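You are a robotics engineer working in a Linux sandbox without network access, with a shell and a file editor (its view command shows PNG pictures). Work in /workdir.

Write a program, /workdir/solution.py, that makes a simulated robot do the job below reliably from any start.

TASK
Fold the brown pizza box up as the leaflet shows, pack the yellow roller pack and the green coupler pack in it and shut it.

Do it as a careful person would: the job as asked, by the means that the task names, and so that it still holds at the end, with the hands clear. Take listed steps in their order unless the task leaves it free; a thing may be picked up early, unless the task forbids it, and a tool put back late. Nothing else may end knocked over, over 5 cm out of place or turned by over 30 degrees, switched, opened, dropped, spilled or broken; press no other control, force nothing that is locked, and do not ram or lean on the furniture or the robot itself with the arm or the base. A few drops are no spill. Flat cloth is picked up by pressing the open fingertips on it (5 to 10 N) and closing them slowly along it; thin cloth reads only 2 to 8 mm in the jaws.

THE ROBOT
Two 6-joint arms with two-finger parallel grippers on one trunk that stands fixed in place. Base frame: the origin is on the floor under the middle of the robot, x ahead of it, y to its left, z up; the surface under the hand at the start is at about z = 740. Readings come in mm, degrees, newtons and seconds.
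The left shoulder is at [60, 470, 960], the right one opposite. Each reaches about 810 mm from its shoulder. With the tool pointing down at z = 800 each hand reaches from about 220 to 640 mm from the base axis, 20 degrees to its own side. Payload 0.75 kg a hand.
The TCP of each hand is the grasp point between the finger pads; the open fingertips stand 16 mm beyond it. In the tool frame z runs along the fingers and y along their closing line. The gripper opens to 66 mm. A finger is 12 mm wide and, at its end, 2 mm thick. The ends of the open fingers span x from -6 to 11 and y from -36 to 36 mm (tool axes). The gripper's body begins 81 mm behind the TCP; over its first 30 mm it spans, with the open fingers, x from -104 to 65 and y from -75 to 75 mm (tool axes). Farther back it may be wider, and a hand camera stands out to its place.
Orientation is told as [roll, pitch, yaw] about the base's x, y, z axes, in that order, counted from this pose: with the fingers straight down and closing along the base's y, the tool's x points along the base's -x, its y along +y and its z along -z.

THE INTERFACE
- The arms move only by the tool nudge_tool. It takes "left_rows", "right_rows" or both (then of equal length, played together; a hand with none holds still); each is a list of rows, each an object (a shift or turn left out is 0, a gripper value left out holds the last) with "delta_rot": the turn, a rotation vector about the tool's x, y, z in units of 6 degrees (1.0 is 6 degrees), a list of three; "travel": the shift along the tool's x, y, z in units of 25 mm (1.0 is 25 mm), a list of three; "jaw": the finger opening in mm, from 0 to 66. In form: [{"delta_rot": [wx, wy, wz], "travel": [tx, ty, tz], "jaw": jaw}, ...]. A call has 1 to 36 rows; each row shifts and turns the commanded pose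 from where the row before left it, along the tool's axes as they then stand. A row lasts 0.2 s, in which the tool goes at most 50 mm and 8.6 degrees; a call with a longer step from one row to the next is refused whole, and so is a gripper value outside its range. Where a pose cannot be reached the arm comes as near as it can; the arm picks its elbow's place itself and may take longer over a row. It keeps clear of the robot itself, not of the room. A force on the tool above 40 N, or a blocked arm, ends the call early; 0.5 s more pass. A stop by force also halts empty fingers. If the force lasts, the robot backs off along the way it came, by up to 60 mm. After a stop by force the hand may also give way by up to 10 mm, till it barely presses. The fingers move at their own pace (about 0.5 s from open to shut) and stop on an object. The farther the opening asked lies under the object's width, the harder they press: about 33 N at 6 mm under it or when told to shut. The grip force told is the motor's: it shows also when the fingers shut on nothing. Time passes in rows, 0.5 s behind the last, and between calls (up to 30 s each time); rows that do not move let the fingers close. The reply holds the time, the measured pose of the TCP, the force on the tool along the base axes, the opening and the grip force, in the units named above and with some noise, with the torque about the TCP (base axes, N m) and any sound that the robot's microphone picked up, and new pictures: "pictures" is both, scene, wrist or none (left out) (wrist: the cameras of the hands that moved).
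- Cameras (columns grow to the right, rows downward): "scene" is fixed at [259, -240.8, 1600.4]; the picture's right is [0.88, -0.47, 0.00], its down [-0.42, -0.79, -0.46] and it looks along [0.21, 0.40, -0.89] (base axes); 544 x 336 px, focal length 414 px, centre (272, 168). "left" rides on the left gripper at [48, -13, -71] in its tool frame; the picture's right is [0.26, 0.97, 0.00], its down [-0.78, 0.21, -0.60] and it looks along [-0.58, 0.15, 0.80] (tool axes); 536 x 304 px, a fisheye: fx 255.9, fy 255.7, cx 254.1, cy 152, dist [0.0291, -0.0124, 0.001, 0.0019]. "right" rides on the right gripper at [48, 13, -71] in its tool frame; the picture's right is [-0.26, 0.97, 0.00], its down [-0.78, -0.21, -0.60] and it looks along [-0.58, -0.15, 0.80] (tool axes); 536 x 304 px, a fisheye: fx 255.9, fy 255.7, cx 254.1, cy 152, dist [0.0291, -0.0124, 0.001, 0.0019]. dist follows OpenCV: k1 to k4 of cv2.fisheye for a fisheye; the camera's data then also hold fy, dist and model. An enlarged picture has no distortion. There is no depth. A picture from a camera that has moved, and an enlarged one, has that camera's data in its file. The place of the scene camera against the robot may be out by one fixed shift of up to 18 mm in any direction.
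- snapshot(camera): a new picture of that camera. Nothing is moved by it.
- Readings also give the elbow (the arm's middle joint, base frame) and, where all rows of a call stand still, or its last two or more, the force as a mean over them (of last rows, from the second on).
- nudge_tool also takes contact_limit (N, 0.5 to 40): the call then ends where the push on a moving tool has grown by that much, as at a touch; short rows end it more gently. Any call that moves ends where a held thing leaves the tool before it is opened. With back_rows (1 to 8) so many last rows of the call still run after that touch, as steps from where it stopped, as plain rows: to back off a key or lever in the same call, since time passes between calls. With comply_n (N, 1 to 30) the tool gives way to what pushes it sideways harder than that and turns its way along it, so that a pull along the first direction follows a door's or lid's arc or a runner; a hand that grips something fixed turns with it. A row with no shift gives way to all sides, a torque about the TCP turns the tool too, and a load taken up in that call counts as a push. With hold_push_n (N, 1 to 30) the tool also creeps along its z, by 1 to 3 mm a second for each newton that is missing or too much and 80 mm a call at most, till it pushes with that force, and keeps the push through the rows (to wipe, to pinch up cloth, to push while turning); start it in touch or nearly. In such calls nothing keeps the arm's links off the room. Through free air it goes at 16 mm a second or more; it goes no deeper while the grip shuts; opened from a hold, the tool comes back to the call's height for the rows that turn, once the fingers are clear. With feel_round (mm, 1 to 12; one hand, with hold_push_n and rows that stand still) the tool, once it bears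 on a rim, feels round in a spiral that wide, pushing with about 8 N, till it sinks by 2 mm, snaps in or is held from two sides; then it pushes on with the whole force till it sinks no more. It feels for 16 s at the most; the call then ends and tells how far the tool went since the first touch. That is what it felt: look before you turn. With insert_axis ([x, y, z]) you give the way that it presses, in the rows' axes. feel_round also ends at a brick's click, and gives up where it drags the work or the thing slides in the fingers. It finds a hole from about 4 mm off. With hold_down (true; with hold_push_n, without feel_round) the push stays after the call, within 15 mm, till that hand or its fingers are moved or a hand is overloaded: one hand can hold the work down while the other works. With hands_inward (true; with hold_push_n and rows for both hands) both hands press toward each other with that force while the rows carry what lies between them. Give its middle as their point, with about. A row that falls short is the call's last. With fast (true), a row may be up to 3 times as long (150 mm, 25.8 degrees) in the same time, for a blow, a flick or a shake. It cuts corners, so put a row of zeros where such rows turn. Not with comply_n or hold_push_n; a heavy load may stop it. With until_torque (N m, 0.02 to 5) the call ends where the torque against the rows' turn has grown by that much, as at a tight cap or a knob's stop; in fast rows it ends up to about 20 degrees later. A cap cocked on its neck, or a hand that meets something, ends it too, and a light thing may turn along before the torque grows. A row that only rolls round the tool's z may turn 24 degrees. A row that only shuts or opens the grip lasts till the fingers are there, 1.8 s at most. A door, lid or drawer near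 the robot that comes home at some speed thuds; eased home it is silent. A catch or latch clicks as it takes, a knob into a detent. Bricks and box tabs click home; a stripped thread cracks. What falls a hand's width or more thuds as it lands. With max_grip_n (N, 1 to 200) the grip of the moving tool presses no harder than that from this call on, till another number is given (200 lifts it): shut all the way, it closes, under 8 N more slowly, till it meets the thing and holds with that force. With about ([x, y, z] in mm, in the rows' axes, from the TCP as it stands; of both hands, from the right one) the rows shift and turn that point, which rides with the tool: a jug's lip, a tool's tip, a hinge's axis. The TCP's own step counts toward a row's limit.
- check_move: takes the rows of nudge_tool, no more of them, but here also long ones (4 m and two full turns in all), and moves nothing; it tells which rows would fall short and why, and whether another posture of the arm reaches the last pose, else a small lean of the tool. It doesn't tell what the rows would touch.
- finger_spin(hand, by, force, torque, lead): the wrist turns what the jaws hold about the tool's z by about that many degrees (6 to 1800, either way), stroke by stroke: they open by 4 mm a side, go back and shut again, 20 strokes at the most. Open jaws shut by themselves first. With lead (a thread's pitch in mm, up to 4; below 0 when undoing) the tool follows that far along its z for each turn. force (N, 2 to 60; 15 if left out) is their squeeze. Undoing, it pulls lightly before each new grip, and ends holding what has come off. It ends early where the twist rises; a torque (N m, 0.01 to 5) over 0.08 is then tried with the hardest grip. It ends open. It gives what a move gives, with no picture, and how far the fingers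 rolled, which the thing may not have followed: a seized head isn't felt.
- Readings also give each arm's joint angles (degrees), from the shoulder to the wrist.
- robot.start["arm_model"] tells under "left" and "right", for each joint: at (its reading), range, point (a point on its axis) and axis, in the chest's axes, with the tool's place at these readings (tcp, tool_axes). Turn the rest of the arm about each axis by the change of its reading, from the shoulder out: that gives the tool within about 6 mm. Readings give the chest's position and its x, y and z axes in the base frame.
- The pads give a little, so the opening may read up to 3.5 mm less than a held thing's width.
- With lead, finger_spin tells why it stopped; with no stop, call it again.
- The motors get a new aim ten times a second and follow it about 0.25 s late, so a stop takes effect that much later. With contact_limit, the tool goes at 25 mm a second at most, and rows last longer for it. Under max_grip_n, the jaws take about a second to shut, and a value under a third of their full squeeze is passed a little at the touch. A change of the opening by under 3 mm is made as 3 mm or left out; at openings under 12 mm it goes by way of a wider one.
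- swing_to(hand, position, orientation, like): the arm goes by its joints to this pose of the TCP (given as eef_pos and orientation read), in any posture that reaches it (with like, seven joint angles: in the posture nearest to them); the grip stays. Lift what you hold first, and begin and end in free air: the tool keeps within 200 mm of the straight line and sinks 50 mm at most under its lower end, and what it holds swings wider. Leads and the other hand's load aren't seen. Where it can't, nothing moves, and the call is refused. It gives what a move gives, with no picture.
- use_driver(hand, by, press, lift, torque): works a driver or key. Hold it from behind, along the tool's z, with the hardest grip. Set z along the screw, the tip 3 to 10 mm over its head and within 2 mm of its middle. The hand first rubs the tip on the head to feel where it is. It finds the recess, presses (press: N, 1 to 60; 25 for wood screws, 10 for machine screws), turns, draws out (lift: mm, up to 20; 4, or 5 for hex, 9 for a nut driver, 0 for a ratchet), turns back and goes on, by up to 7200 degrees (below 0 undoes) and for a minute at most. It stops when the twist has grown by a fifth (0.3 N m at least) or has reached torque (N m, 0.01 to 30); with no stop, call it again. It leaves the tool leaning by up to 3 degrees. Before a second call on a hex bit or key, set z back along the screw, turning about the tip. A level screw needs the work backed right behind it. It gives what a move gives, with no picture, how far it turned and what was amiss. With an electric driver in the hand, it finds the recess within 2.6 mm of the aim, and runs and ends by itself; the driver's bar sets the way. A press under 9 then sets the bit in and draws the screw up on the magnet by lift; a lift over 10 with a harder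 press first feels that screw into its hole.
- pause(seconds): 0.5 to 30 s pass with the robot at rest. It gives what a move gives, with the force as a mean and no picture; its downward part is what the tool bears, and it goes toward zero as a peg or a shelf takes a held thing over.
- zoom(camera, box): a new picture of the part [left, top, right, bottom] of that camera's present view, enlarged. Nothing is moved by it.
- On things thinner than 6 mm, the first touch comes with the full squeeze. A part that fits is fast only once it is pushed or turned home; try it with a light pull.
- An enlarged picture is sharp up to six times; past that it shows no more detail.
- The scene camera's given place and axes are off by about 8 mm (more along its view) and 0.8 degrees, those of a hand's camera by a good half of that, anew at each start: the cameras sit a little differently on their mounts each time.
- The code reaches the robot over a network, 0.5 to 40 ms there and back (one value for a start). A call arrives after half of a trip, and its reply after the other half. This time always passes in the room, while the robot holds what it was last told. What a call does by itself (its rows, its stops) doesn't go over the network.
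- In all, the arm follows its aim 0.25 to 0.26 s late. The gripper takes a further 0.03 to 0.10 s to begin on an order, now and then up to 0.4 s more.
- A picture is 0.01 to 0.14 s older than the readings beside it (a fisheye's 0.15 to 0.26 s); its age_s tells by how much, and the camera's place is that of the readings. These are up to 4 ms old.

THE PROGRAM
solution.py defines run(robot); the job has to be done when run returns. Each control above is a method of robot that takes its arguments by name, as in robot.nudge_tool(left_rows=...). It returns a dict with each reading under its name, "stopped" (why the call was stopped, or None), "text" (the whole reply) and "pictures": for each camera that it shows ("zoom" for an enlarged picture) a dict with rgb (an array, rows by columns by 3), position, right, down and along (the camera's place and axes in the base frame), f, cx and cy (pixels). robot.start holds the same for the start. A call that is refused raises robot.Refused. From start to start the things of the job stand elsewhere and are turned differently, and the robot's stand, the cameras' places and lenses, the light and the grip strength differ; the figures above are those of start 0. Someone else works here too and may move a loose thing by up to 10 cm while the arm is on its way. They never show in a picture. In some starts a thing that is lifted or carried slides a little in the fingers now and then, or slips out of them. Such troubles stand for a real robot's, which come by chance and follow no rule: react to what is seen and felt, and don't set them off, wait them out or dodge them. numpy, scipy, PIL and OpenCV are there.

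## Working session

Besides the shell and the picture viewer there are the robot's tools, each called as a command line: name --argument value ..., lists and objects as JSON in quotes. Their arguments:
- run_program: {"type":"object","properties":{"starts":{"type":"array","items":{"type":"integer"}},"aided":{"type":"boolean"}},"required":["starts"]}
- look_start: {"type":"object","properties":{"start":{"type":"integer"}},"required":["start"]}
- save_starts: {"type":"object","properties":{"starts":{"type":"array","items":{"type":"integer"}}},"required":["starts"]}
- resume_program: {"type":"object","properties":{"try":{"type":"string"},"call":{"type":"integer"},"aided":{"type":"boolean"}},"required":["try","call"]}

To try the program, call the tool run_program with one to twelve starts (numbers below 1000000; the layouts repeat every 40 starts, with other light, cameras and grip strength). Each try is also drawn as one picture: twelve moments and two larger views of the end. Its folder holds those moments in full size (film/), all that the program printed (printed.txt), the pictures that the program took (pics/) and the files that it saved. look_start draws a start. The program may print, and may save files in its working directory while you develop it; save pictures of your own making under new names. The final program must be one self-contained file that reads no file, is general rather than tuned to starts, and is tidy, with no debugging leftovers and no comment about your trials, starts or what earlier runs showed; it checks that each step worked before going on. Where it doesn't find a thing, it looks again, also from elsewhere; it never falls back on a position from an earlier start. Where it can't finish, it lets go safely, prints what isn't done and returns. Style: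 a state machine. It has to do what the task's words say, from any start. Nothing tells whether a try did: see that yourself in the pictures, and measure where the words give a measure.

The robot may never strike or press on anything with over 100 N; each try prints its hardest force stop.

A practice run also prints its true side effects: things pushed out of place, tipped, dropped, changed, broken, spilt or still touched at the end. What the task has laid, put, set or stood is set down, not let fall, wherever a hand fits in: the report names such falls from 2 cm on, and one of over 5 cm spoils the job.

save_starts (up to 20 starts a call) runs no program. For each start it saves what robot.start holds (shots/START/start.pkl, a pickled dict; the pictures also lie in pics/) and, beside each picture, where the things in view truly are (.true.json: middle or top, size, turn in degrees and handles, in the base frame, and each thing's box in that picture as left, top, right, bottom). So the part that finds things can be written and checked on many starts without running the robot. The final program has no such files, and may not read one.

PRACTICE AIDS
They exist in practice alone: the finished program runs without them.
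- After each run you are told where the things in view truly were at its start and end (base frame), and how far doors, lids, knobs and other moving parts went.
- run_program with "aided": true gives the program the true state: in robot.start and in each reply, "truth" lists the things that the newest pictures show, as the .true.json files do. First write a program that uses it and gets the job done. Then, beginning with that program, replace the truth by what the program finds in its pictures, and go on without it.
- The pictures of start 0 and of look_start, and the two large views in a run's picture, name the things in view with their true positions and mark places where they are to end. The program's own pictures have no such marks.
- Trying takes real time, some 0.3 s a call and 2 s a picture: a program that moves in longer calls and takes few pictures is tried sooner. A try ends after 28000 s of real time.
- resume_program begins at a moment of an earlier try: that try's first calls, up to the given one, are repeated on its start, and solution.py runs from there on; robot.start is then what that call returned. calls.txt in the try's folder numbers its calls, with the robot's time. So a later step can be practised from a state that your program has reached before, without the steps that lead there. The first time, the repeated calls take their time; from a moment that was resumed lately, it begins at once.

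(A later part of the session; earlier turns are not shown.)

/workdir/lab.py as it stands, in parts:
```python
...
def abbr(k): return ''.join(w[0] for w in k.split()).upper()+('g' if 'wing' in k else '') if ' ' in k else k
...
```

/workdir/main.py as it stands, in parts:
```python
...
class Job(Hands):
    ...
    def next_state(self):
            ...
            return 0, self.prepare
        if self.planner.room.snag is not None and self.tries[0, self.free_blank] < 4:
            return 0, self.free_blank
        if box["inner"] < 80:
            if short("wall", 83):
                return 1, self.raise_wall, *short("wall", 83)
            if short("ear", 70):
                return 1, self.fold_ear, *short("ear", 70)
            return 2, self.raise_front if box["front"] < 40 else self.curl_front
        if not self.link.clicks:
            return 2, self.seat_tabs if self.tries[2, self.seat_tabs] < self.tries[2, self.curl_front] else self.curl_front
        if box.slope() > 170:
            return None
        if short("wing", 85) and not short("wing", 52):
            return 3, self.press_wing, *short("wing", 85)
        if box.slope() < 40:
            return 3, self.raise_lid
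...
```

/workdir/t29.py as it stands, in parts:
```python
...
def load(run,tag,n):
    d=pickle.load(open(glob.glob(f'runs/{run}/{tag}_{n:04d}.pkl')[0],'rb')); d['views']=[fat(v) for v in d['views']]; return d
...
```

```bash
cd /workdir && sed -n 270,506p src/f_moves.py
```

```text
    @classmethod
    def lid(cls, box):
        way = rising(box, BACK_CHAIN, [(8, 7, 1), (17, 14, 3), (90, 15, 3), (90, 35, 3)], 3)
        return [cls(BACK_CHAIN, FLAP + FLAP_LENGTH, 14, -20, way, *choice)
                for choice in product((-35, 0, 35), (-28, 28), (-1, 1), (0, 0.6))]


class Curl(Move):
    """The inner finger wipes the inner wall over and down, while the outer one keeps the front wall upright.

    Where the two walls make a hook already, the outer finger raises the front wall first.
    """

    touches = creases = FRONT_CHAIN

    def __init__(self, way, lean, flip):
        self.lean, self.flip = lean, flip
        keys, self.forces, self.onward = [], [0 * Z] * 2, [Z] * 2
        for box in way:
            folded = box["top"] + box["inner"]
            if folded > 70 and box["front"] < 89:
                self.onward.append(box.local["front"][:3, 2])
                self.forces.append(3 * self.onward[-1])
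                pose, _ = touching(box, "front", (0, -FRONT - 42, 0), self.attitude(-35), OPEN, flip * OPEN / 2)
                keys.append((pose, OPEN, box))
                continue
            depth, roll = np.interp(folded, (30, 75, 100, 150), (40, 24, 24, 44)), np.interp(folded, (100, 150), (-20, 6))
            attitude, normal = self.attitude(roll), box.local["inner"][:3, 2]
            pose, _ = touching(box, "inner", (0, -INNER - depth, 0), attitude, OPEN, -flip * OPEN / 2)
            end = apply(pose, tip(-flip * OPEN / 2))
            span = (end[1] + FRONT + CARD / 2) / cos(roll)
            gap = min(OPEN, span + np.interp(folded, (30, 60, 90, 110), (200, 30, 6, 0))) if box["front"] > 89 else OPEN
            keys.append((tool_at(end, attitude, -flip * gap / 2), gap, box))
            self.onward.append(unit(normal + np.interp(folded, (90, 120), (0, 5)) * attitude[:3, 2]))
            self.forces.append(np.interp(folded, (15, 75, 100, 150), (2.5, 6, 6, 4)) * normal)
        for depth in (2.5, 5, 7):
            keys.append((shift(z=-depth) @ keys[len(way) - 1][0], gap, box))
            self.onward.append(attitude[:3, 2])
            self.forces.append(4 * attitude[:3, 2])
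        beside = shift(*-11 * self.onward[2]) @ keys[0][0]
        super().__init__([(beside @ shift(z=-45), OPEN, way[0]), (beside, OPEN, way[0])] + keys)

    def attitude(self, roll):
        """The tool astride the front wall, its top rolled inward."""
        return turn(X, -roll) @ turn(Y, -self.lean) @ turn(Z, 90 + 90 * self.flip) @ DOWN

    @classmethod
    def all(cls, box):
        way = rising(box, FRONT_CHAIN, [(88, 20, 5), (90, 20, 5), (90, 95, 12), (90, 97, 55)], 10)
        return [cls(way, lean, flip) for lean, flip in product((0, -15, 15), (-1, 1))]

    @staticmethod
    def locked(box):
        return box.folded({name: 90 for name in CREASES if name in FRONT_CHAIN or name.endswith(("front ear", "wall"))})

    def outcomes(self, box):
        """Without a click the wall springs back, or its tabs stay caught in the mouths of their slots."""
        return [self.outcome(box), self.locked(box).folded({"top": 75, "inner": 104})]


class Carry(Move):
    """The jaws grip a panel by its faces and take it along a way and back; they come turned as for the way's start."""

    def __init__(self, box, panel, spot, heading, flip, way, back, touches=(), gap=50.0):
        self.touches, self.creases, self.peak = (panel, *touches), (panel,), len(way) + 1
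        inward = -apply(turn(Z, heading), X)
        grasp = np.eye(4)
        grasp[:3, :3] = np.c_[np.cross(flip * Z, inward), flip * Z, inward]
        grasp = tool_at(spot, grasp)
        poses = [shape.local[panel] @ grasp for shape in way + back[1:]]
        first = shift(*apply(box.local[panel], spot) - apply(poses[0], tip())) @ poses[0]
        super().__init__([(first @ shift(z=-42), gap, box), (first, gap, box)]
                         + [(pose, 0.0, shape) for pose, shape in zip(poses, way + back[1:])])

    @classmethod
    def wall(cls, box, side):
        """Grips on a standing side wall, to take the whole box along."""
        s = dict(SIDES)[side]
        return [cls(box, side + " wall", np.array([s * (SIDE + 29), along, 0]), 90 - 90 * s + lean, flip, [box], [box], gap=40.0)
                for along, lean, flip in product((-30, 0, 30), (0, -18, 18, -34, 34), (-1, 1))]

    @classmethod
    def ear(cls, box, name, angle):
        side, end, _ = name.split()
        s, e, wall = dict(SIDES)[side], -1 if end == "front" else 1, side + " wall"
        start = box[name] + np.clip(-box[name], 0, 22)
        way = shapes(box, [wall, name], [(box[wall], start), (88, max(start, 40)), (88, angle)], 12)
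        back = shapes(box, [wall, name], [(88, angle), (95, 105), (95, 95)], 12)
        spot = np.array([s * (SIDE + 33), e * (EAR + 37), 0])
        return [cls(box, name, spot, 90 - 90 * s + lean, flip, way, back, (wall,), 54.0)
                for lean, flip in product((0, -15, 15, -30, 30), (-1, 1))]

    @classmethod
    def wing(cls, box, name, angle):
        s, moves = dict(SIDES)[name.split()[0]], []
        for more in (0, -15, 15):
            bent = (box["back"] + more, angle)
            way = shapes(box, ["back", name], [(box["back"], max(35, box[name])), bent], 12)
            back = shapes(box, ["back", name], [bent, (box["back"], springs_to(angle) + 3)], 12)
            moves += [cls(box, name, np.array([s * (WING + 30), 250, 0]), 90 - s * slant, flip, way, back, ("lid",), 60.0)
                      for slant, flip in product((20, 30, 40, 50, 60), (-1, 1))]
        return moves

    @classmethod
    def flap(cls, box, angle):
        moves = []
        for raised in (20, 35, 50):
            way = shapes(box, ["back", "flap"], [(box["back"], box["flap"]), (raised, angle)], 12)
            back = shapes(box, ["back", "flap"], [(raised, angle), (box["back"], springs_to(angle) + 7)], 12)
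            moves += [cls(box, "flap", np.array([x, FLAP + 27, 0]), heading, flip, way, back, gap=44.0)
                      for x, heading, flip in product((-30, 0, 30), (50, 70, 90, 110, 130), (-1, 1))]
        return moves


class Shut(Move):
    """One fingertip pushes the lid up from behind, and over; the other ends up behind the back wall, as a stop."""

    touches = creases = BACK_CHAIN
    ROLL = 32.0

    def __init__(self, way, flip):
        attitude = turn(X, -self.ROLL) @ turn(Z, 90 - 90 * flip) @ DOWN
        self.flip, self.at = flip, -flip * OPEN / 2
        keys, self.forces, self.onward = [], [0 * Z] * 2, [Z] * 2
        for box in way:
            slope = box.slope()
            depth, side = np.interp(slope, (45, 125, 155, 180), (22, 85, 94, 99)), turn(X, max(slope, 111 - self.ROLL))
            corner = apply(box.local["lid"], (0, FLAP, -CARD / 2))
            across = TIP_HALF * abs(side[:3, 2] @ attitude[:3, 0]) + 2 * max(0.0, -flip * side[:3, 2] @ attitude[:3, 1])
            keys.append((tool_at(corner - apply(side, (0, depth, across)), attitude, self.at), OPEN, box))
            self.onward.append(box.local["lid"][:3, 2])
            self.forces.append(CREASE_MOMENT / (FLAP - LID - depth) * self.onward[-1])
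        beside = shift(y=14) @ keys[0][0]
        super().__init__([(beside @ shift(z=-60), OPEN, way[0]), (beside, OPEN, way[0])] + keys)

    def leg(self, start, end):
        """A later part of the push, from one angle of the lid to another."""
        return Shut(shapes(self.keys[-1][2], ["lid"], [[start], [end]], 4), self.flip)

    @classmethod
    def all(cls, box):
        moves = [cls(rising(box, ["back", "lid"], [(55, 18), (90, 22), (90, 48)], 5), flip) for flip in (-1, 1)]
        for move in moves:
            move.later = [move.leg(48, 89)]
        return moves

    def outcome(self, box):
        return box.folded({"back": 89, "lid": 92, "flap": 87})


class Tuck(Move):
    """Both open fingertips push the hanging flap in under the lid, and go down with it."""

    touches = ("flap",)

    def __init__(self, way, roll, flip, depth=30):
        attitude = turn(X, roll) @ turn(Z, 90 * flip) @ DOWN
        spot = np.array([0, FLAP + depth, 0]) + attitude[0, 1] * X * OPEN / 2
        keys = [(touching(box, "flap", spot, attitude, OPEN, OPEN / 2)[0], OPEN, box) for box in way]
        beside = shift(y=-15) @ keys[0][0]
        super().__init__([(shift(y=-25) @ beside, OPEN, way[0]), (beside, OPEN, way[0])] + keys)

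    @classmethod
    def holds(cls, box):
        """Props on the front wall, each with the tuck that goes on from it."""
        over = box.folded({"back": 90, "near wing": 90, "far wing": 90})
        way, props = shapes(over, ["lid", "flap"], [(67, box["flap"] - 3), (67, 110), (71, 108), (75, 105)], 7), []
        for choice in product((35, 45), (-1, 1)):
            props.append(Prop.on_wall(box, *choice))
            props[-1].later = [cls(way, *choice)]
        return props


class Squeeze(Move):
    """One fingertip takes the lid down and pins it on the table; the other, closing, presses a standing wing flat."""

    INSET, DEPTH = 41.0, 20.0

    def __init__(self, wing, down, over, along, lean, flip):
        outward = PANELS[wing][1]
        self.touches, self.creases, self.flip, self.pinned = (wing, "lid"), (wing,), flip, len(down) + 1
        heading = np.arctan2(-outward[0], outward[1]) / RAD + 90 * (1 - flip)
        pin = (WING - self.INSET) * outward + (0, along, CARD / 2)

        def key(box, roll, gap, away=0.0):
            attitude = turn(np.cross(outward, Z), roll) @ turn(outward, lean) @ turn(Z, heading) @ DOWN
            normal = box.local["lid"][:3, 2]
            point = apply(box.local["lid"], pin + away * outward / 3) + normal * away
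            return tool_at(point + normal * TIP_HALF * abs(normal @ attitude[:3, 0]), attitude, -flip * gap / 2), gap, box

        keys = [key(box, np.interp(box.slope(), (0, 25), (8, 0)), OPEN) for box in down]
        for box in over:
            edge, face = (apply(box.local[wing], (WING + WING_WIDTH - depth) * outward + (0, along, -CARD / 2))
                          - apply(box.local["lid"], pin) for depth in (0, self.DEPTH))
            gap = np.sqrt(max(1.0, edge @ edge - self.DEPTH ** 2))
            roll = (np.arctan2(edge[2], edge @ outward) - np.arctan2(self.DEPTH, gap)) / RAD
            if box[wing] > 90 + roll:
                gap, roll = np.linalg.norm(face), np.arctan2(face[2], face @ outward) / RAD
            if gap < OPEN:
                keys.append(key(box, roll, gap))
        near = key(down[0], 0, OPEN, 14)
        super().__init__([(shift(z=65) @ shift(y=-20) @ near[0], OPEN, down[0]), near] + keys)

    @classmethod
    def all(cls, box, name, angle):
        down = shapes(box, ["back", "lid"], [(box["back"], box["lid"]), (0, max(0, box["lid"] - 10)), (0, 0)], 5)
        over = shapes(down[-1], [name], [[70], [angle]], 7)
        return [cls(name, down, over, *choice) for choice in product((215, 240), (0, -15, 15), (-1, 1))]

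    def outcome(self, box):
        return super().outcome(box).folded({"back": 0, "lid": 6})


class Fetch(Move):
    """The jaws come down on the long sides of a pack, given in the box frame, or set it down there."""

    lowest = 32.0

    def __init__(self, box, frame, gap, lean, flip):
        self.frame, self.choice = frame, (lean, flip)
        self.grasp = standing(3 * Z, turn(Y, lean) @ turn(Z, 90 - 90 * flip) @ DOWN)
        self.cost = abs(lean) / 6
        super().__init__([(shift(z=height) @ frame @ self.grasp @ shift(aside), gap, box)
                          for height, aside in ((80, 30), (0, 0), (35, 0))])

    @classmethod
    def pick(cls, box, pack, lean, flip):
        frame = invert(box.frame()) @ pack.frame()
        return cls(box, frame, pack.width + 10 if abs(frame[:2, 3]).max() < SIDE else OPEN, lean, flip)

    @classmethod
    def puts(cls, box, pack, lean, flip):
        moves = []
        for yaw in (-90, 90):
            moves.append(cls(box, frame_at(*Pack.BERTHS[pack.name], yaw, CARD), pack.width + 8, lean, flip))
            moves[-1].cost += abs((box["yaw"] + yaw - pack.place[2] + 180) % 360 - 180) / 6
        return moves
```

View /workdir/runs/091_start1/film.png

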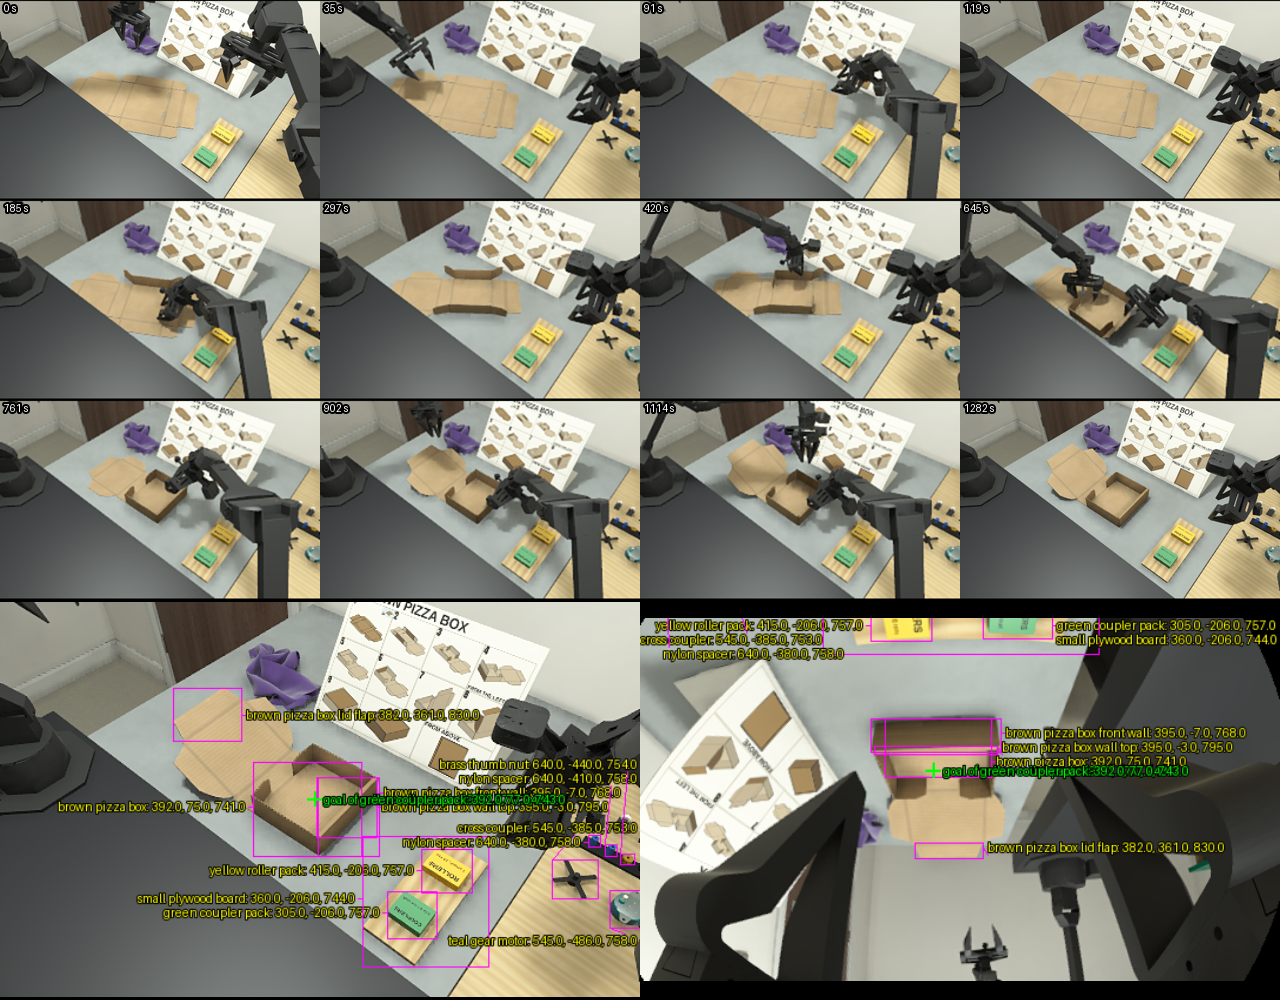

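```bash
cd /workdir && cat > t35.py <<'E'
import sys,re; from lab import *
for d in sorted(glob.glob('runs/0[79]*_start*/')):
    if not os.path.exists(d+'log.txt'): continue
    L=open(d+'log.txt').read().split('\n'); st=[(int(l.split()[1]),l.split()[2]) for l in L if l.startswith('==')]
    i=[k for k,(n,s) in enumerate(st) if s=='raise_lid']
    if not i or not any(s=='fold_ear' for n,s in st): continue
    def T(n):
        try: m=pickle.load(gzip.open(d+f'mark_{n}.pkl')); return m
        except Exception as e: return None
    a=T(st[i[0]][0]); b=T(st[i[0]+1][0]) if i[0]+1<len(st) else None
    f=[k for k,(n,s) in enumerate(st) if s=='raise_front']; c=T(st[f[0]][0])
    g=lambda m,ks: ' '.join(f"{abbr(k)}={m['T'][k]['now']:.0f}({m['n']-m['T'][k]['seen']})/{m['job'].box[k]:.0f}" for k in ks if k in m['T']) if m else None
    print(d[5:-1], g(c,['near back ear','far back ear']),'|',g(a,['near back ear','far back ear','near wall','far wall']),'->',g(b,['back','lid']))
E
python3 t35.py; grep -h -A12 '== .* fold_ear' runs/091_start1/log.txt | grep -E 'plan|==|look.*BE' | cut -c1-200
```

```text
073_start2 NBE=85(6)/86 FBE=85(6)/84 | NBE=84(5)/86 FBE=85(5)/84 NW=90(5)/90 FW=90(5)/90 -> back=43(6)/44 lid=16(0)/15
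079_start0 NBE=85(0)/89 FBE=84(6)/84 | NBE=85(5)/89 FBE=84(5)/84 NW=90(5)/90 FW=89(5)/90 -> back=39(6)/39 lid=12(0)/12
079_start1 NBE=85(6)/88 FBE=86(6)/82 | NBE=85(5)/88 FBE=85(5)/82 NW=90(5)/90 FW=90(5)/90 -> back=40(8)/37 lid=14(8)/17
079_start16 NBE=85(6)/85 FBE=85(6)/85 | NBE=85(5)/85 FBE=85(5)/85 NW=89(5)/90 FW=89(5)/90 -> back=-2(8)/-2 lid=35(15)/35
079_start33 NBE=85(0)/85 FBE=84(6)/83 | NBE=85(5)/85 FBE=83(5)/83 NW=89(0)/90 FW=90(0)/90 -> back=33(7)/31 lid=26(7)/28
079_start7 NBE=85(0)/88 FBE=85(0)/94 | NBE=84(0)/88 FBE=85(0)/94 NW=90(5)/90 FW=90(0)/90 -> back=41(0)/40 lid=15(0)/16
091_start1 NBE=80(5)/93 FBE=86(5)/82 | NBE=80(5)/93 FBE=86(5)/82 NW=89(5)/90 FW=91(5)/90 -> back=2(7)/1 lid=17(14)/18
091_start12 NBE=85(6)/88 FBE=83(6)/80 | NBE=85(5)/88 FBE=82(5)/80 NW=90(0)/90 FW=89(0)/90 -> back=10(8)/8 lid=24(8)/25
091_start14 NBE=86(6)/83 FBE=83(6)/83 | NBE=86(5)/83 FBE=83(5)/83 NW=89(5)/90 FW=90(5)/90 -> back=42(6)/40 lid=15(0)/17
091_start22 NBE=85(0)/85 FBE=83(0)/85 | NBE=85(0)/85 FBE=83(0)/85 NW=91(5)/90 FW=91(5)/90 -> back=12(0)/10 lid=19(0)/20
091_start3 NBE=85(6)/88 FBE=86(6)/85 | NBE=85(5)/88 FBE=86(5)/85 NW=90(5)/90 FW=90(5)/90 -> back=38(7)/35 lid=23(7)/26
091_start33 NBE=85(0)/86 FBE=83(6)/83 | NBE=85(5)/86 FBE=83(5)/83 NW=89(0)/90 FW=90(0)/90 -> back=6(7)/5 lid=19(7)/19
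091_start7 NBE=85(0)/91 FBE=84(0)/94 | NBE=84(0)/91 FBE=84(0)/94 NW=89(5)/90 FW=90(0)/90 -> back=43(0)/43 lid=15(0)/15
091_start9 NBE=85(6)/88 FBE=86(6)/84 | NBE=84(5)/88 FBE=86(5)/84 NW=90(5)/90 FW=90(5)/90 -> back=43(7)/40 lid=15(8)/18
== 180 fold_ear FFE FBE NFE NBE t 298 307
plan 6.0 [406.4 115.5  37.4] right Carry NFE tip[-103 -114   34] z[  1  -3 -10] y[10  0  1] crowd 0.0 hold  tip[40 85  4] z[  0   0 -10] y[-5 -9  0]
== 207 fold_ear FFE FBE NBE t 349 367
plan 18.8 [406.6 114.6  37.2] left Carry FBE tip[115 107  34] z[  0   0 -10] y[10 -3  0] crowd 0.0 hold  tip[ -40 -108    6] z[  3  -2 -10] y[-5 -9  0]
  237 look [405.4 111.7  36.5] err [ 0.4 -1.3 -0.5] fit 486 FBE=82±0.8 | FBE=86?
== 237 fold_ear FFE NBE t 405 432
plan 23.4 [426.  72.  18.] left Carry NBE tip[-103  114   34] z[  1   3 -10] y[10  0  1] crowd 0.0 hold  tip[  40 -108    6] z[  3   2 -10] y[-5  9  0]
plan 10.5 [426.3  73.7  18.1] left Carry NBE tip[-103  114   34] z[  1   3 -10] y[10  0  1] crowd 0.0 hold  tip[ 40 -55   7] z[ 3  5 -8] y[-9  5  0]
== 284 fold_ear FFE t 484 515
plan 26.3 [318.  54.  -9.] right Carry FFE tip[ 115 -107   34] z[  0   0 -10] y[-10  -3   0] crowd 0.0 hold  tip[-40  85   4] z[  0   0 -10] y[  0 -10   0]
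plan 3.6 [317.3  54.1  -8.6] right Carry FFE tip[ 115 -107   34] z[  0   0 -10] y[-10  -3   0] crowd 0.0 hold  tip[-40  85   4] z[  0   0 -10] y[  0 -10   0]
```

```bash
cd /workdir && for s in 14 9 7 3; do echo "--- $s"; awk '/== .* (bend_flap)/{f=1} /== .* stow/{f=0} f' runs/091_start$s/log.txt | cut -c1-200 | grep -v pressed | head -32; done; for s in 14 1 7 33 22 3 9 12; do echo $s $(grep '^==' runs/091_start$s/log.txt | awk '{printf "%s:%s ", $2, $3}' | sed 's/raise_/r_/g; s/fold_ear/ear/g; s/_wing/W/g; s/curl_front/curl/g'); done
```

```text
--- 14
== 747 bend_flap t 1281 1397
plan 2.0 [366.9 128.7  -0.4] left Carry flap tip[  0 215 191] z[ 0 -6 -8] y[ 0  8 -6] crowd 0.0 hold  tip[  0 -72  59] z[ 0  3 -9] y[10  0  0]
  750 look [366.6 129.6  -0.5] err [ 1.8  0.2 -0.3] fit 148 back=42±0.5 lid=17±0.7
  756 look [367.2 127.5  -0.5] err [ 2.4 -1.7 -0.5] fit 103 back=42±0.8 lid=17±1.0
     760 gripped l e [ 1 -1 -1] g 0.0 F 4 held [ 0.1 -0.7 -0.3] 0.3
  773 look [366.4 128.1  -0.3] err [ 1.4 -0.9 -0.3] fit 324 back=39±0.5 lid=16±0.7 flap=-7±1.2 | flap=1 back=40? lid=16
TROUBLE the jaws missed the flap
  776 look [366.5 128.2  -0.3] err [ 1.5 -0.8 -0.3] fit 328 back=39±0.5 lid=16±0.5
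== 776 bend_flap t 1316 1434
plan 2.0 [366.5 128.2  -0.3] left Carry flap tip[  0 226 182] z[ 0 -7 -8] y[ 0  8 -7] crowd 0.0 hold  tip[  0 -72  59] z[ 0  3 -9] y[10  0  0]
  779 look [366.3 128.8  -0.4] err [ 1.5  0.  -0.4] fit 167 back=39±0.5 lid=16±0.6
  786 look [366.8 127.8  -0.3] err [ 2.  -0.8 -0.1] fit 133 back=39±0.7 lid=16±0.8
     790 gripped l e [ 0  1 -2] g 1.7 F 4 held [-0.1  0.1  0. ] 0.0
     792 dwelt l e [1 2 2] g 1.7 F 13 held [-0.2  0.8  0.2] -0.2
  806 look [366.2 129.2  -0.1] err [ 1.2  0.2 -0.1] fit 343 back=33±0.5 lid=16±0.6 flap=62±0.4 | flap=64 back=33? lid=16
--- 9
== 693 bend_flap t 1162 1304
plan 2.7 [348.3  43.3   1.3] left Carry flap tip[ 30 220 187] z[ 3 -5 -8] y[ 0  8 -6] crowd 0.0 hold  tip[  0 -72  59] z[ 0  3 -9] y[10  0  0]
  696 look [348.4  43.9   1.3] err [ 5.  -4.1 -0.5] fit 169 back=40±0.5 lid=17±0.6
  703 look [348.6  47.2   0.8] err [ 5.2 -0.6 -1.1] fit 139 back=40±0.7 lid=17±0.8
     709 gripped l e [ 2  2 -1] g 0.0 F 7 held [-0.7 -1.7 -0.7] 1.4
  723 look [349.7  40.8  -0.2] err [ 4.7 -5.  -0.2] fit 375 back=14±0.4 lid=26±0.6 flap=-1±1.1 | flap=1 back=16? lid=53?
TROUBLE the jaws missed the flap
  726 look [349.6  40.6  -0.2] err [ 4.6 -5.2 -0.2] fit 367 back=14±0.4 lid=26±0.5
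== 726 raise_lid t 1208 1350
plan 5.7 [349.6  40.6  -0.2] left Lift back,lid,flap tip[  0 263 137] z[ 0 -3 -9] y[ 0  9 -3] crowd 0.0 hold  tip[  0 -72  60] z[ 0  5 -9] y[10  0  0]
  729 look [350.2  41.8  -0.2] err [ 5.6 -3.8 -0.5] fit 192 back=14±0.5 lid=26±0.5
  736 look [350.2  41.7  -0.2] err [ 5.6 -3.9 -0.5] fit 185 back=14±0.5 lid=26±0.5
  767 look [349.   39.7  -0.3] err [ 4.5 -5.1 -0.3] fit 343 back=25±0.5 lid=29±0.7 flap=-1±1.5 | back=28? lid=25? flap=1
== 767 bend_flap t 1280 1426
plan 8.4 [349.   39.7  -0.3] left Carry flap tip[ 30 238 168] z[ 3 -6 -7] y[ 0  8 -6] crowd 0.0 hold  tip[  0 -74  62] z[ 0  8 -6] y[-10   0   0]
  770 look [349.3  40.6  -0.3] err [ 4.9 -4.  -0.6] fit 161 back=25±0.6 lid=29±0.6
  777 look [349.4  40.7  -0.3] err [ 5.  -4.1 -0.4] fit 153 back=25±0.6 lid=29±0.6
     781 gripped l e [ 1  0 -1] g 2.1 F 4 held [ 0.  -0.6 -0.1] -0.3
     783 dwelt l e [ 1 -1  0] g 2.1 F 6 held [ 0.  -0.8 -0.6] -0.9
  798 look [347.1  38.3  -0.1] err [ 4.9 -5.  -1.1] fit 320 back=25±0.7 lid=28±0.9 flap=61±0.7 | flap=64 back=27? lid=26?
--- 7
== 765 bend_flap t 1339 1467
plan 2.0 [354.4  69.9  -0.2] left Carry flap tip[-30 211 194] z[ 0 -5 -8] y[ 0  8 -5] crowd 0.0 hold  tip[  0 -72  60] z[ 0  5 -9] y[10  0  0]
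  768 look [354.4  69.8  -0.2] err [ 2.  -1.8  0.1] fit 167 back=43±0.3 lid=17±0.3
  775 look [354.7  69.1  -0.3] err [ 2.3 -2.5  0. ] fit 133 back=43±0.3 lid=17±0.4
     779 gripped l e [ 0  1 -2] g 1.8 F 3 held [-0.2 -0.9 -0.4] 0.3
     781 dwelt l e [0 1 1] g 1.8 F 13 held [-0.4 -2.3 -1.7] 0.5
  794 look [354.5  69.5  -0.5] err [ 2.2 -2.7 -0. ] fit 291 back=28±0.5 lid=19±0.7 flap=68±0.6 | flap=64 back=31 lid=16
--- 3
== 673 bend_flap t 1179 1300
plan 5.2 [388.4   0.5   0.4] left Carry flap tip[ 30 230 180] z[ 3 -6 -7] y[ 0  8 -6] crowd 0.0 hold  tip[  0 -72  59] z[ 0  3 -9] y[10  0  0]
  676 look [389.1   1.    0.5] err [6.5 2.4 0.1] fit 202 back=39±0.6 lid=15±0.7
  681 look [389.6   4.9   0.2] err [ 7.   6.3 -0.1] fit 137 back=39±0.7 lid=15±0.8
     685 gripped l e [ 1  0 -1] g 2.0 F 7 held [-0.2 -0.5 -0. ] 0.4
     687 dwelt l e [-1 -2 -1] g 2.0 F 9 held [-1.  -0.1 -0.1] 0.7
  703 look [386.4  -1.3   0.7] err [5.1 1.8 0.2] fit 331 back=35±0.6 lid=13±0.8 flap=64±0.5 | flap=66? back=38? lid=10?
14 0:prepare 75:r_wall 120:r_wall 165:r_wall 227:ear 259:ear 290:ear 335:ear 367:r_front 427:curl 494:r_lid 558:bendW 590:bendW 642:pressW 674:pressW 704:r_lid 747:bend_flap 776:bend_flap 806:stow 859:stow 888:shut_lid
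1 0:prepare 75:r_wall 120:r_wall 180:ear 207:ear 237:ear 284:ear 331:r_front 389:curl 436:r_lid 500:r_lid 542:r_lid 584:r_lid 624:r_lid 666:r_lid 707:r_lid
7 0:prepare 75:r_wall 134:r_wall 197:ear 229:ear 277:ear 325:ear 374:r_front 417:r_front 453:curl 518:r_lid 582:bendW 612:bendW 641:pressW 670:pressW 698:pressW 726:r_lid 765:bend_flap 794:stow 848:stow 885:shut_lid
33 0:prepare 75:r_wall 138:r_wall 199:ear 230:ear 259:ear 307:ear 355:r_front 412:curl 476:r_lid 525:r_lid 565:r_lid 608:r_lid 649:r_lid 688:r_lid 729:r_lid
22 0:prepare 75:free_blank 119:prepare 194:r_wall 252:r_wall 315:r_wall 366:ear 395:ear 423:ear 469:ear 515:r_front 576:curl 626:r_lid 672:r_lid 710:r_lid 749:r_lid 786:r_lid 825:r_lid 864:r_lid
3 0:prepare 76:r_wall 120:r_wall 165:ear 194:ear 224:ear 268:ear 314:r_front 357:curl 406:r_lid 470:bendW 504:bendW 550:pressW 597:pressW 629:r_lid 673:bend_flap 703:stow 731:stow 758:shut_lid
9 0:prepare 75:r_wall 123:r_wall 185:ear 215:ear 247:ear 293:ear 342:r_front 403:curl 470:r_lid 519:bendW 551:bendW 584:pressW 616:pressW 650:r_lid 693:bend_flap 726:r_lid 767:bend_flap 798:stow 826:stow 862:shut_lid
12 0:prepare 75:r_wall 134:r_wall 196:ear 224:ear 255:ear 303:ear 334:r_front 375:curl 423:r_lid 474:r_lid 517:r_lid 560:r_lid 603:r_lid 646:r_lid 689:r_lid
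```

```bash
cd /workdir && cat src/b_arm.py
```

```text
# ---------------------------------------------------------------- arms

UPPER_ARM = np.array([59.55, 0.0, 300.0])
FOREARM, HAND = 300.0, 199.7
FLANGE = turn(Y, 90)
LOWEST = np.array([-170, -95, 26, -165, 18, -168])
HIGHEST = np.array([170, 67, 162, 165, 120, 168])
EASY_LOW = np.array([-170, -60, 52, -120, 33, -145])
EASY_HIGH = np.array([170, 60, 140, 120, 105, 145])
STIFFNESS = np.array([130, 265, 227, 30, 37, 10]) * RAD * 1000    # N mm for a degree
PLAY = np.array([0.04, 0.18, 0.1, 0.06, 0.05, 0.03])              # how far a link trails its motor
MOST_FELT = 29.0
OPEN = 66.0
TIP_X, TIP_Z, TIP_HALF = 4.2, 16.0, 5.8                           # the fingers' ends in the tool frame


def stretch(q):
    """How far out the wrist is from the shoulder, in metres."""
    return 0.306 * sin(q[1] + 11.2) + 0.3 * sin(q[1] + q[2])


def friction(q):
    """How far each moving joint trails its command."""
    return np.array([0.14, 0.38 + 0.95 * stretch(q), 0.36, 0.21, 0.2, 0.13])


def sag(q):
    return np.array([0, 0.15 + 2.15 * stretch(q), 0.42, 0, 0, 0])


def tip(y=0.0):
    """The middle of a finger's end, y from the tool's axis."""
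    return np.array([TIP_X, y, TIP_Z])


def tool_at(point, attitude, y=0.0):
    """The tool pose with this attitude that puts tip(y) at a point."""
    return shift(*point) @ attitude @ shift(*-tip(y))


class Arm:
    """One arm, moved in true joint angles: its calibration, sag, friction and load are fed forward."""

    def __init__(self, link, name):
        self.link, self.name = link, name
        self.side = 1 if name == "right" else -1
        self.shoulder = np.array([60.0, -470.0 * self.side, 960.0])
        self.offset = np.zeros(6)       # true joint angles less the readings
        self.camera = invert(self.reading()) @ View(link.state["pictures"][name]).told
        self.mount = np.zeros(6)        # twist of the camera from that told place
        self.blind = None               # pixels of the camera that the open fingers hide
        self.trim = np.zeros(6)
        self.drag = np.zeros(6)         # sense of each joint's last motion
        self.load = np.zeros(6)
        self.jaw = OPEN
        self.rest = None                # where the hand waits, and looks at the work from
        self.holder = None              # the arm that holds the work against this one's push
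        self.command, self.known = self.reading(), False        # the commanded pose, and whether it is sure
        self.aim = self.inverse(self.command)

    def chain(self, q):
        """The frames of the six joints and of the tool."""
        s = self.side
        frames = [shift(*self.shoulder) @ turn(Z, s * q[0])]
        for step in (turn(Y, q[1]), shift(*UPPER_ARM) @ turn(Y, q[2] - 90), shift(FOREARM) @ turn(X, s * q[3]),
                     turn(Y, q[4]), turn(X, s * q[5]), shift(HAND) @ FLANGE):
            frames.append(frames[-1] @ step)
        return frames

    def forward(self, q):
        return self.chain(q)[-1]

    def inverse(self, poses):
        """Joint angles for one or many tool poses; not a number beyond the arm's length."""
        wrist = poses[..., :3, 3] - HAND * poses[..., :3, 2] - self.shoulder
        upper, span = np.linalg.norm(UPPER_ARM), np.linalg.norm(wrist, axis=-1)
        span = np.where((span < upper + FOREARM) & (span > 50), span, np.nan)
        crook = np.arctan2(UPPER_ARM[0], UPPER_ARM[2]) / RAD
        rise = np.arccos((upper ** 2 + span ** 2 - FOREARM ** 2) / (2 * upper * span)) / RAD
        bend = np.arccos((upper ** 2 + FOREARM ** 2 - span ** 2) / (2 * upper * FOREARM)) / RAD
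        waist = np.arctan2(wrist[..., 1], wrist[..., 0]) / RAD
        lift = np.arccos(wrist[..., 2] / span) / RAD - rise - crook
        elbow = 180 - bend + crook
        pitch = lift + elbow - 90
        along = np.stack([cos(waist) * cos(pitch), sin(waist) * cos(pitch), -sin(pitch)], axis=-1)
        across = np.stack([-sin(waist), cos(waist), 0 * waist], axis=-1)
        m = np.stack([along, across, np.cross(along, across)], axis=-2) @ poses[..., :3, :3]
        return np.stack([self.side * waist, lift, elbow, self.side * np.arctan2(m[..., 1, 2], -m[..., 2, 2]) / RAD,
                         np.arccos(np.clip(m[..., 0, 2], -1, 1)) / RAD,
                         self.side * np.arctan2(m[..., 0, 1], -m[..., 0, 0]) / RAD], axis=-1)

    def strain(self, poses):
        """How awkward each series of tool poses is; infinite where the arm cannot go through it."""
        q = self.inverse(poses) - self.offset
        possible = ((q > LOWEST) & (q < HIGHEST)).all(axis=(-2, -1))
        possible &= (abs(np.diff(q, axis=-2)) < 60).all(axis=(-2, -1))
        excess = np.maximum(0, np.maximum(EASY_LOW - q, q - EASY_HIGH)).sum(axis=-1).max(axis=-1)
        return np.where(possible, excess, np.inf)

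    def leverage(self, q):
        """The matrix that takes a force and a moment about the TCP to the joints' torques."""
        frames = self.chain(q)
        axes = np.array([f[:3, k] for f, k in zip(frames, (2, 1, 1, 0, 1, 0))])
        axes[[0, 3, 5]] *= self.side
        return np.c_[np.cross(axes, frames[-1][:3, 3] - np.array([f[:3, 3] for f in frames[:6]])), axes]

    def lag(self, at=0.0):
        """From where tip(at) is to where it is aimed."""
        return apply(self.goal(), tip(at)) - apply(self.pose(), tip(at))

    def softness(self, at=0.0):
        """The matrix that takes a force at tip(at) to how far it gives way."""
        lever = self.goal()[:3, :3] @ tip(at)
        torques = np.c_[np.eye(3), np.cross(lever, np.eye(3))] @ self.leverage(self.aim).T
        return torques / STIFFNESS @ torques.T * RAD

    def reading(self):
        roll, pitch, yaw = self.link.state[self.name + "_orientation"]
        return shift(*self.link.state[self.name + "_eef_pos"]) @ turn(Z, yaw) @ turn(Y, pitch) @ turn(X, roll) @ DOWN

    def joints(self):
        """The true joint angles, from the readings."""
        read = self.inverse(self.reading())
        effort = (self.inverse(self.command) - read + sag(read)) / friction(read)
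        return read + self.offset - PLAY * np.clip(effort, -1, 1)

    def pose(self):
        return self.forward(self.joints())

    def eye(self, pose):
        return pose @ self.camera @ twist(self.mount)

    def goal(self):
        return self.forward(self.aim)

    def gap(self):
        return self.link.state[self.name + "_finger_gap"]

    def resting(self):
        return np.linalg.norm((self.goal() - self.rest)[:3, 3]) < 25

    def limbs(self):
        """Points along the arm and the hand, each with how thick they are there."""
        frames = self.chain(self.joints())
        joints, half = [frame[:3, 3] for frame in frames], self.gap() / 2
        hand = [((-85, 0, -115), (45, 0, -85), 32), ((0, -30, -105), (0, 30, -105), 40), ((0, 0, -110), (0, 0, -220), 45)]
        hand += [((4, s * (half + 2), 10), (0, s * (half + 20), -75), 20) for s in (-1, 1)]
        parts = [(a, b, 48) for a, b in zip(joints[1:4], joints[2:5])]
        parts += [(*apply(frames[-1], ends), radius) for *ends, radius in hand]
        return np.vstack([np.c_[np.linspace(a, b, 10), np.full(10, radius)] for a, b, radius in parts])

    def force(self):
        return np.array(self.link.state[self.name + "_contact_force"])

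    def anchor(self, pose):
        """Swing to a pose as it is read, which makes the commanded pose known."""
        angles = Rotation.from_matrix((pose @ DOWN)[:3, :3]).as_euler("xyz", degrees=True)
        self.link.call("swing_to", hand=self.name, position=pose[:3, 3].tolist(), orientation=angles.tolist(),
                       like=list(self.link.state[self.name + "_joint angles"]))
        self.command, self.trim, self.drag, self.load = pose, np.zeros(6), np.zeros(6), np.zeros(6)
        self.aim, self.known = self.joints(), True

    def slacken(self):
        """Take the measured pose for the commanded one, as the robot does at a stop."""
        read = self.inverse(self.reading())
        self.command, self.known = self.forward(read - 0.85 * sag(read)), False

    def feed(self, q):
        """The command for joint angles, eased where friction and load together would read too much force."""
        leverage = self.leverage(q)
        torques = (friction(q) + PLAY) * self.drag * STIFFNESS + leverage @ self.load
        felt = np.linalg.norm(np.linalg.solve(leverage, torques)[:3])
        return q - self.offset + self.trim - sag(q) + torques / STIFFNESS / max(1.0, felt / MOST_FELT)

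    def meet(self, force, point):
        """The command with which the fingertips, pressed on the work, meet the level part of a push at a point."""
        lever, level = self.goal()[:3, :3] @ tip(), -0.85 * force * (1, 1, 0)
        couple = np.clip(np.cross(point - apply(self.goal(), tip()), level)[2], -500, 500)
        total = level + self.load[2] * Z
        self.load = np.r_[total, np.cross(lever, total) + couple * Z]
        return self.feed(self.aim)

    def follow(self, path, push=(0, 0, 0), at=0.0, rest=0, **options):
        """Play a list of (true joint angles, opening), pushing at tip(at) with one force, or one for each."""
        if not np.isfinite([q for q, _ in path]).all():
            raise Failure(f"the {self.name} hand cannot reach far enough")
        targets, start = [], self.load
        for k, ((q, jaw), force) in enumerate(zip(path, np.broadcast_to(push, (len(path), 3)))):
            motion = q - self.aim
            if abs(motion).max() > 1e-3:
                self.drag = np.tanh(motion / max(0.02, 0.06 * abs(motion).max()))
            wrench = np.r_[force, np.cross(self.forward(q)[:3, :3] @ tip(at), force)]
            self.load = start + (wrench - start) * min(1.0, (k + 1) / min(2, len(path)))
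            self.aim = q
            targets.append({self: (self.feed(q), jaw)})
            if self.holder:
                targets[-1][self.holder] = self.holder.meet(self.load[:3], apply(self.goal(), tip(at))), OPEN
        self.link.send(targets + targets[-1:] * rest, **options)

    def move(self, way, mm=10.0, degrees=4.0, push=(0, 0, 0), **options):
        """Go along straight lines through poses, or (pose, opening) pairs, so far in a row."""
        way = way if isinstance(way, list) else [way]
        path, forces, pose, jaw = [], [], self.goal(), self.jaw
        for item, force in zip(way, np.broadcast_to(push, (len(way), 3))):
            end, end_jaw = item if isinstance(item, tuple) else (item, jaw)
            step = untwist(invert(pose) @ end)
            count = int(max(np.linalg.norm(step[:3]) / mm, np.linalg.norm(step[3:]) / degrees) - 1e-3) + 1
            for share in np.arange(1, count + 1) / count:
                path.append((self.inverse(blend(pose, end, share)), jaw + share * (end_jaw - jaw)))
                forces.append(force)
            pose, jaw = end, end_jaw
        self.follow(path, forces, **options)

    def grip(self, jaw, rows=3, **options):
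        self.link.send([{self: (self.inverse(self.command), jaw)}] * rows, **options)

    def settle(self, tolerance=1.0, tries=2):
        """Trim away what is left between the aim and the measured pose, in free air."""
        for _ in range(tries):
            error = self.aim - self.joints()
            miss = untwist(invert(self.pose()) @ self.goal())
            if np.linalg.norm(miss[:3]) < tolerance and np.linalg.norm(miss[3:]) < 0.4 * tolerance:
                return
            sense = np.where(abs(error) > 0.06, np.sign(error), self.drag)
            onward = sense * self.drag > 0.5
            self.trim += np.where(onward | (abs(self.drag) < 0.5), 0.8, 0.5) * error
            self.drag = np.where(onward, sense, 0.8 * sense)
            self.link.send([{self: (self.feed(self.aim), self.jaw)}])

    def touch_down(self, pose, push, at=0.0):
        """Put tip(at) down on the table in a pose; returns the shift from that pose to where it meets the table."""
        self.move(shift(z=10) @ pose, mm=20)
        self.settle()
        self.move([pose] * 3, mm=4, push=np.outer((0, 0.5, 1), -push * Z), at=at, rest=1)
        level = shift(z=np.clip(-self.lag(at)[2], -3, 5))
        self.aim = self.inverse(level @ pose)
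        return level

    def bear_down(self, push):
        """Press on what the fingertips touch; the joints wind up the way of the load."""
        self.drag = np.tanh(self.leverage(self.aim)[:, 2] * -push / STIFFNESS / 0.1)
        self.move([self.goal()] * 2, push=-push * Z)

    def raised(self, q, height):
        """The joints with the tool lifted to a height over the table, drawn in where the arm is too short."""
        pose = self.forward(q)
        if pose[2, 3] >= TABLE + height:
            return q
        pose[2, 3] = TABLE + height
        while not self.inverse(pose)[2] > 24:
            pose[:2, 3] += 3 * unit(self.shoulder[:2] - pose[:2, 3])
        return self.inverse(pose)

    def route(self, start, end, height):
        """Joint angles for each row of a way up to a height, across by the joints and down."""
        up, over = self.raised(start, height), self.raised(end, height)
        path = []
        for a, b, floor in ((start, up, 0), (up, over, height), (over, end, 0)):
            first, last = self.forward(a), self.forward(b)
            count = int(np.ceil(max(abs(b - a).max() / 7.5, np.linalg.norm((last - first)[:3, 3]) / 30) - 1e-3))
            for share in np.arange(1, count + 1) / max(count, 1):
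                path.append(self.raised(a + share * (b - a), floor) if floor else self.inverse(blend(first, last, share)))
        return path or [end]

    def travel(self, path, jaw=OPEN):
        self.trim = 0.5 * self.trim
        self.follow([(q, jaw) for q in path], rest=1)

    def go(self, pose, height):
        self.travel(self.route(self.aim, self.inverse(pose), height))


class Link:
    """The robot's controls and its latest readings."""

    def __init__(self, robot):
        self.robot, self.state, self.clicks = robot, robot.start, 0
        self.arms = [Arm(self, name) for name in ("left", "right")]

    def call(self, control, **arguments):
        try:
            reply = getattr(self.robot, control)(**arguments)
        except self.robot.Refused as refusal:
            raise Failure(f"{control} was refused: {refusal}") from refusal
        self.clicks += reply["text"].count("click")
        if "left_eef_pos" in reply:
            self.state = reply
        return reply

    def send(self, targets, **options):
        """Command a list of targets, a row each unless it is too far: for some arms, joint readings and an opening.

        Card that slides between the jaws stops a call as if it had been lost; then the remaining targets follow.
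        """
        arms = list(targets[0])
        poses, jaws, numbers = [[arm.command for arm in arms]], [None], [None]
        for number, target in enumerate(targets):
            spans = [(start, arm.forward(target[arm][0])) for start, arm in zip(poses[-1], arms)]
            sizes = np.linalg.norm([untwist(invert(start) @ end).reshape(2, 3) for start, end in spans], axis=2)
            count = int((sizes / (48, 8.4)).max()) + 1
            poses += [[blend(start, end, k / count) for start, end in spans] for k in range(1, count + 1)]
            jaws += [[float(np.clip(target[arm][1], 0, OPEN)) for arm in arms]] * count
            numbers += [number] * count
        for first in range(1, len(poses), 36):
            rows = {arm.name + "_rows": [] for arm in arms}
            for k, (a, arm) in product(range(first, min(first + 36, len(poses))), enumerate(arms)):
                step = untwist(invert(poses[k - 1][a]) @ poses[k][a])
                rows[arm.name + "_rows"].append({"travel": (step[:3] / 25).tolist(),
                                                 "delta_rot": (step[3:] / 6).tolist(), "jaw": jaws[k][a]})
            reply = self.call("nudge_tool", **rows, **options)
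            for arm, pose, jaw in zip(arms, poses[k], jaws[k]):
                arm.command, arm.jaw = pose, jaw
            if reply["stopped"]:
                for arm in self.arms:
                    arm.slacken()
                if slip := re.search(r"row (\d+).*held thing", reply["stopped"]):
                    remaining = targets[numbers[min(k, first - 1 + int(slip[1]))] + 1:]
                    return self.send(remaining, **options) if remaining else None
                for arm in self.arms:
                    arm.aim, arm.load = arm.joints(), np.zeros(6)
                raise Failure(reply["stopped"])
```

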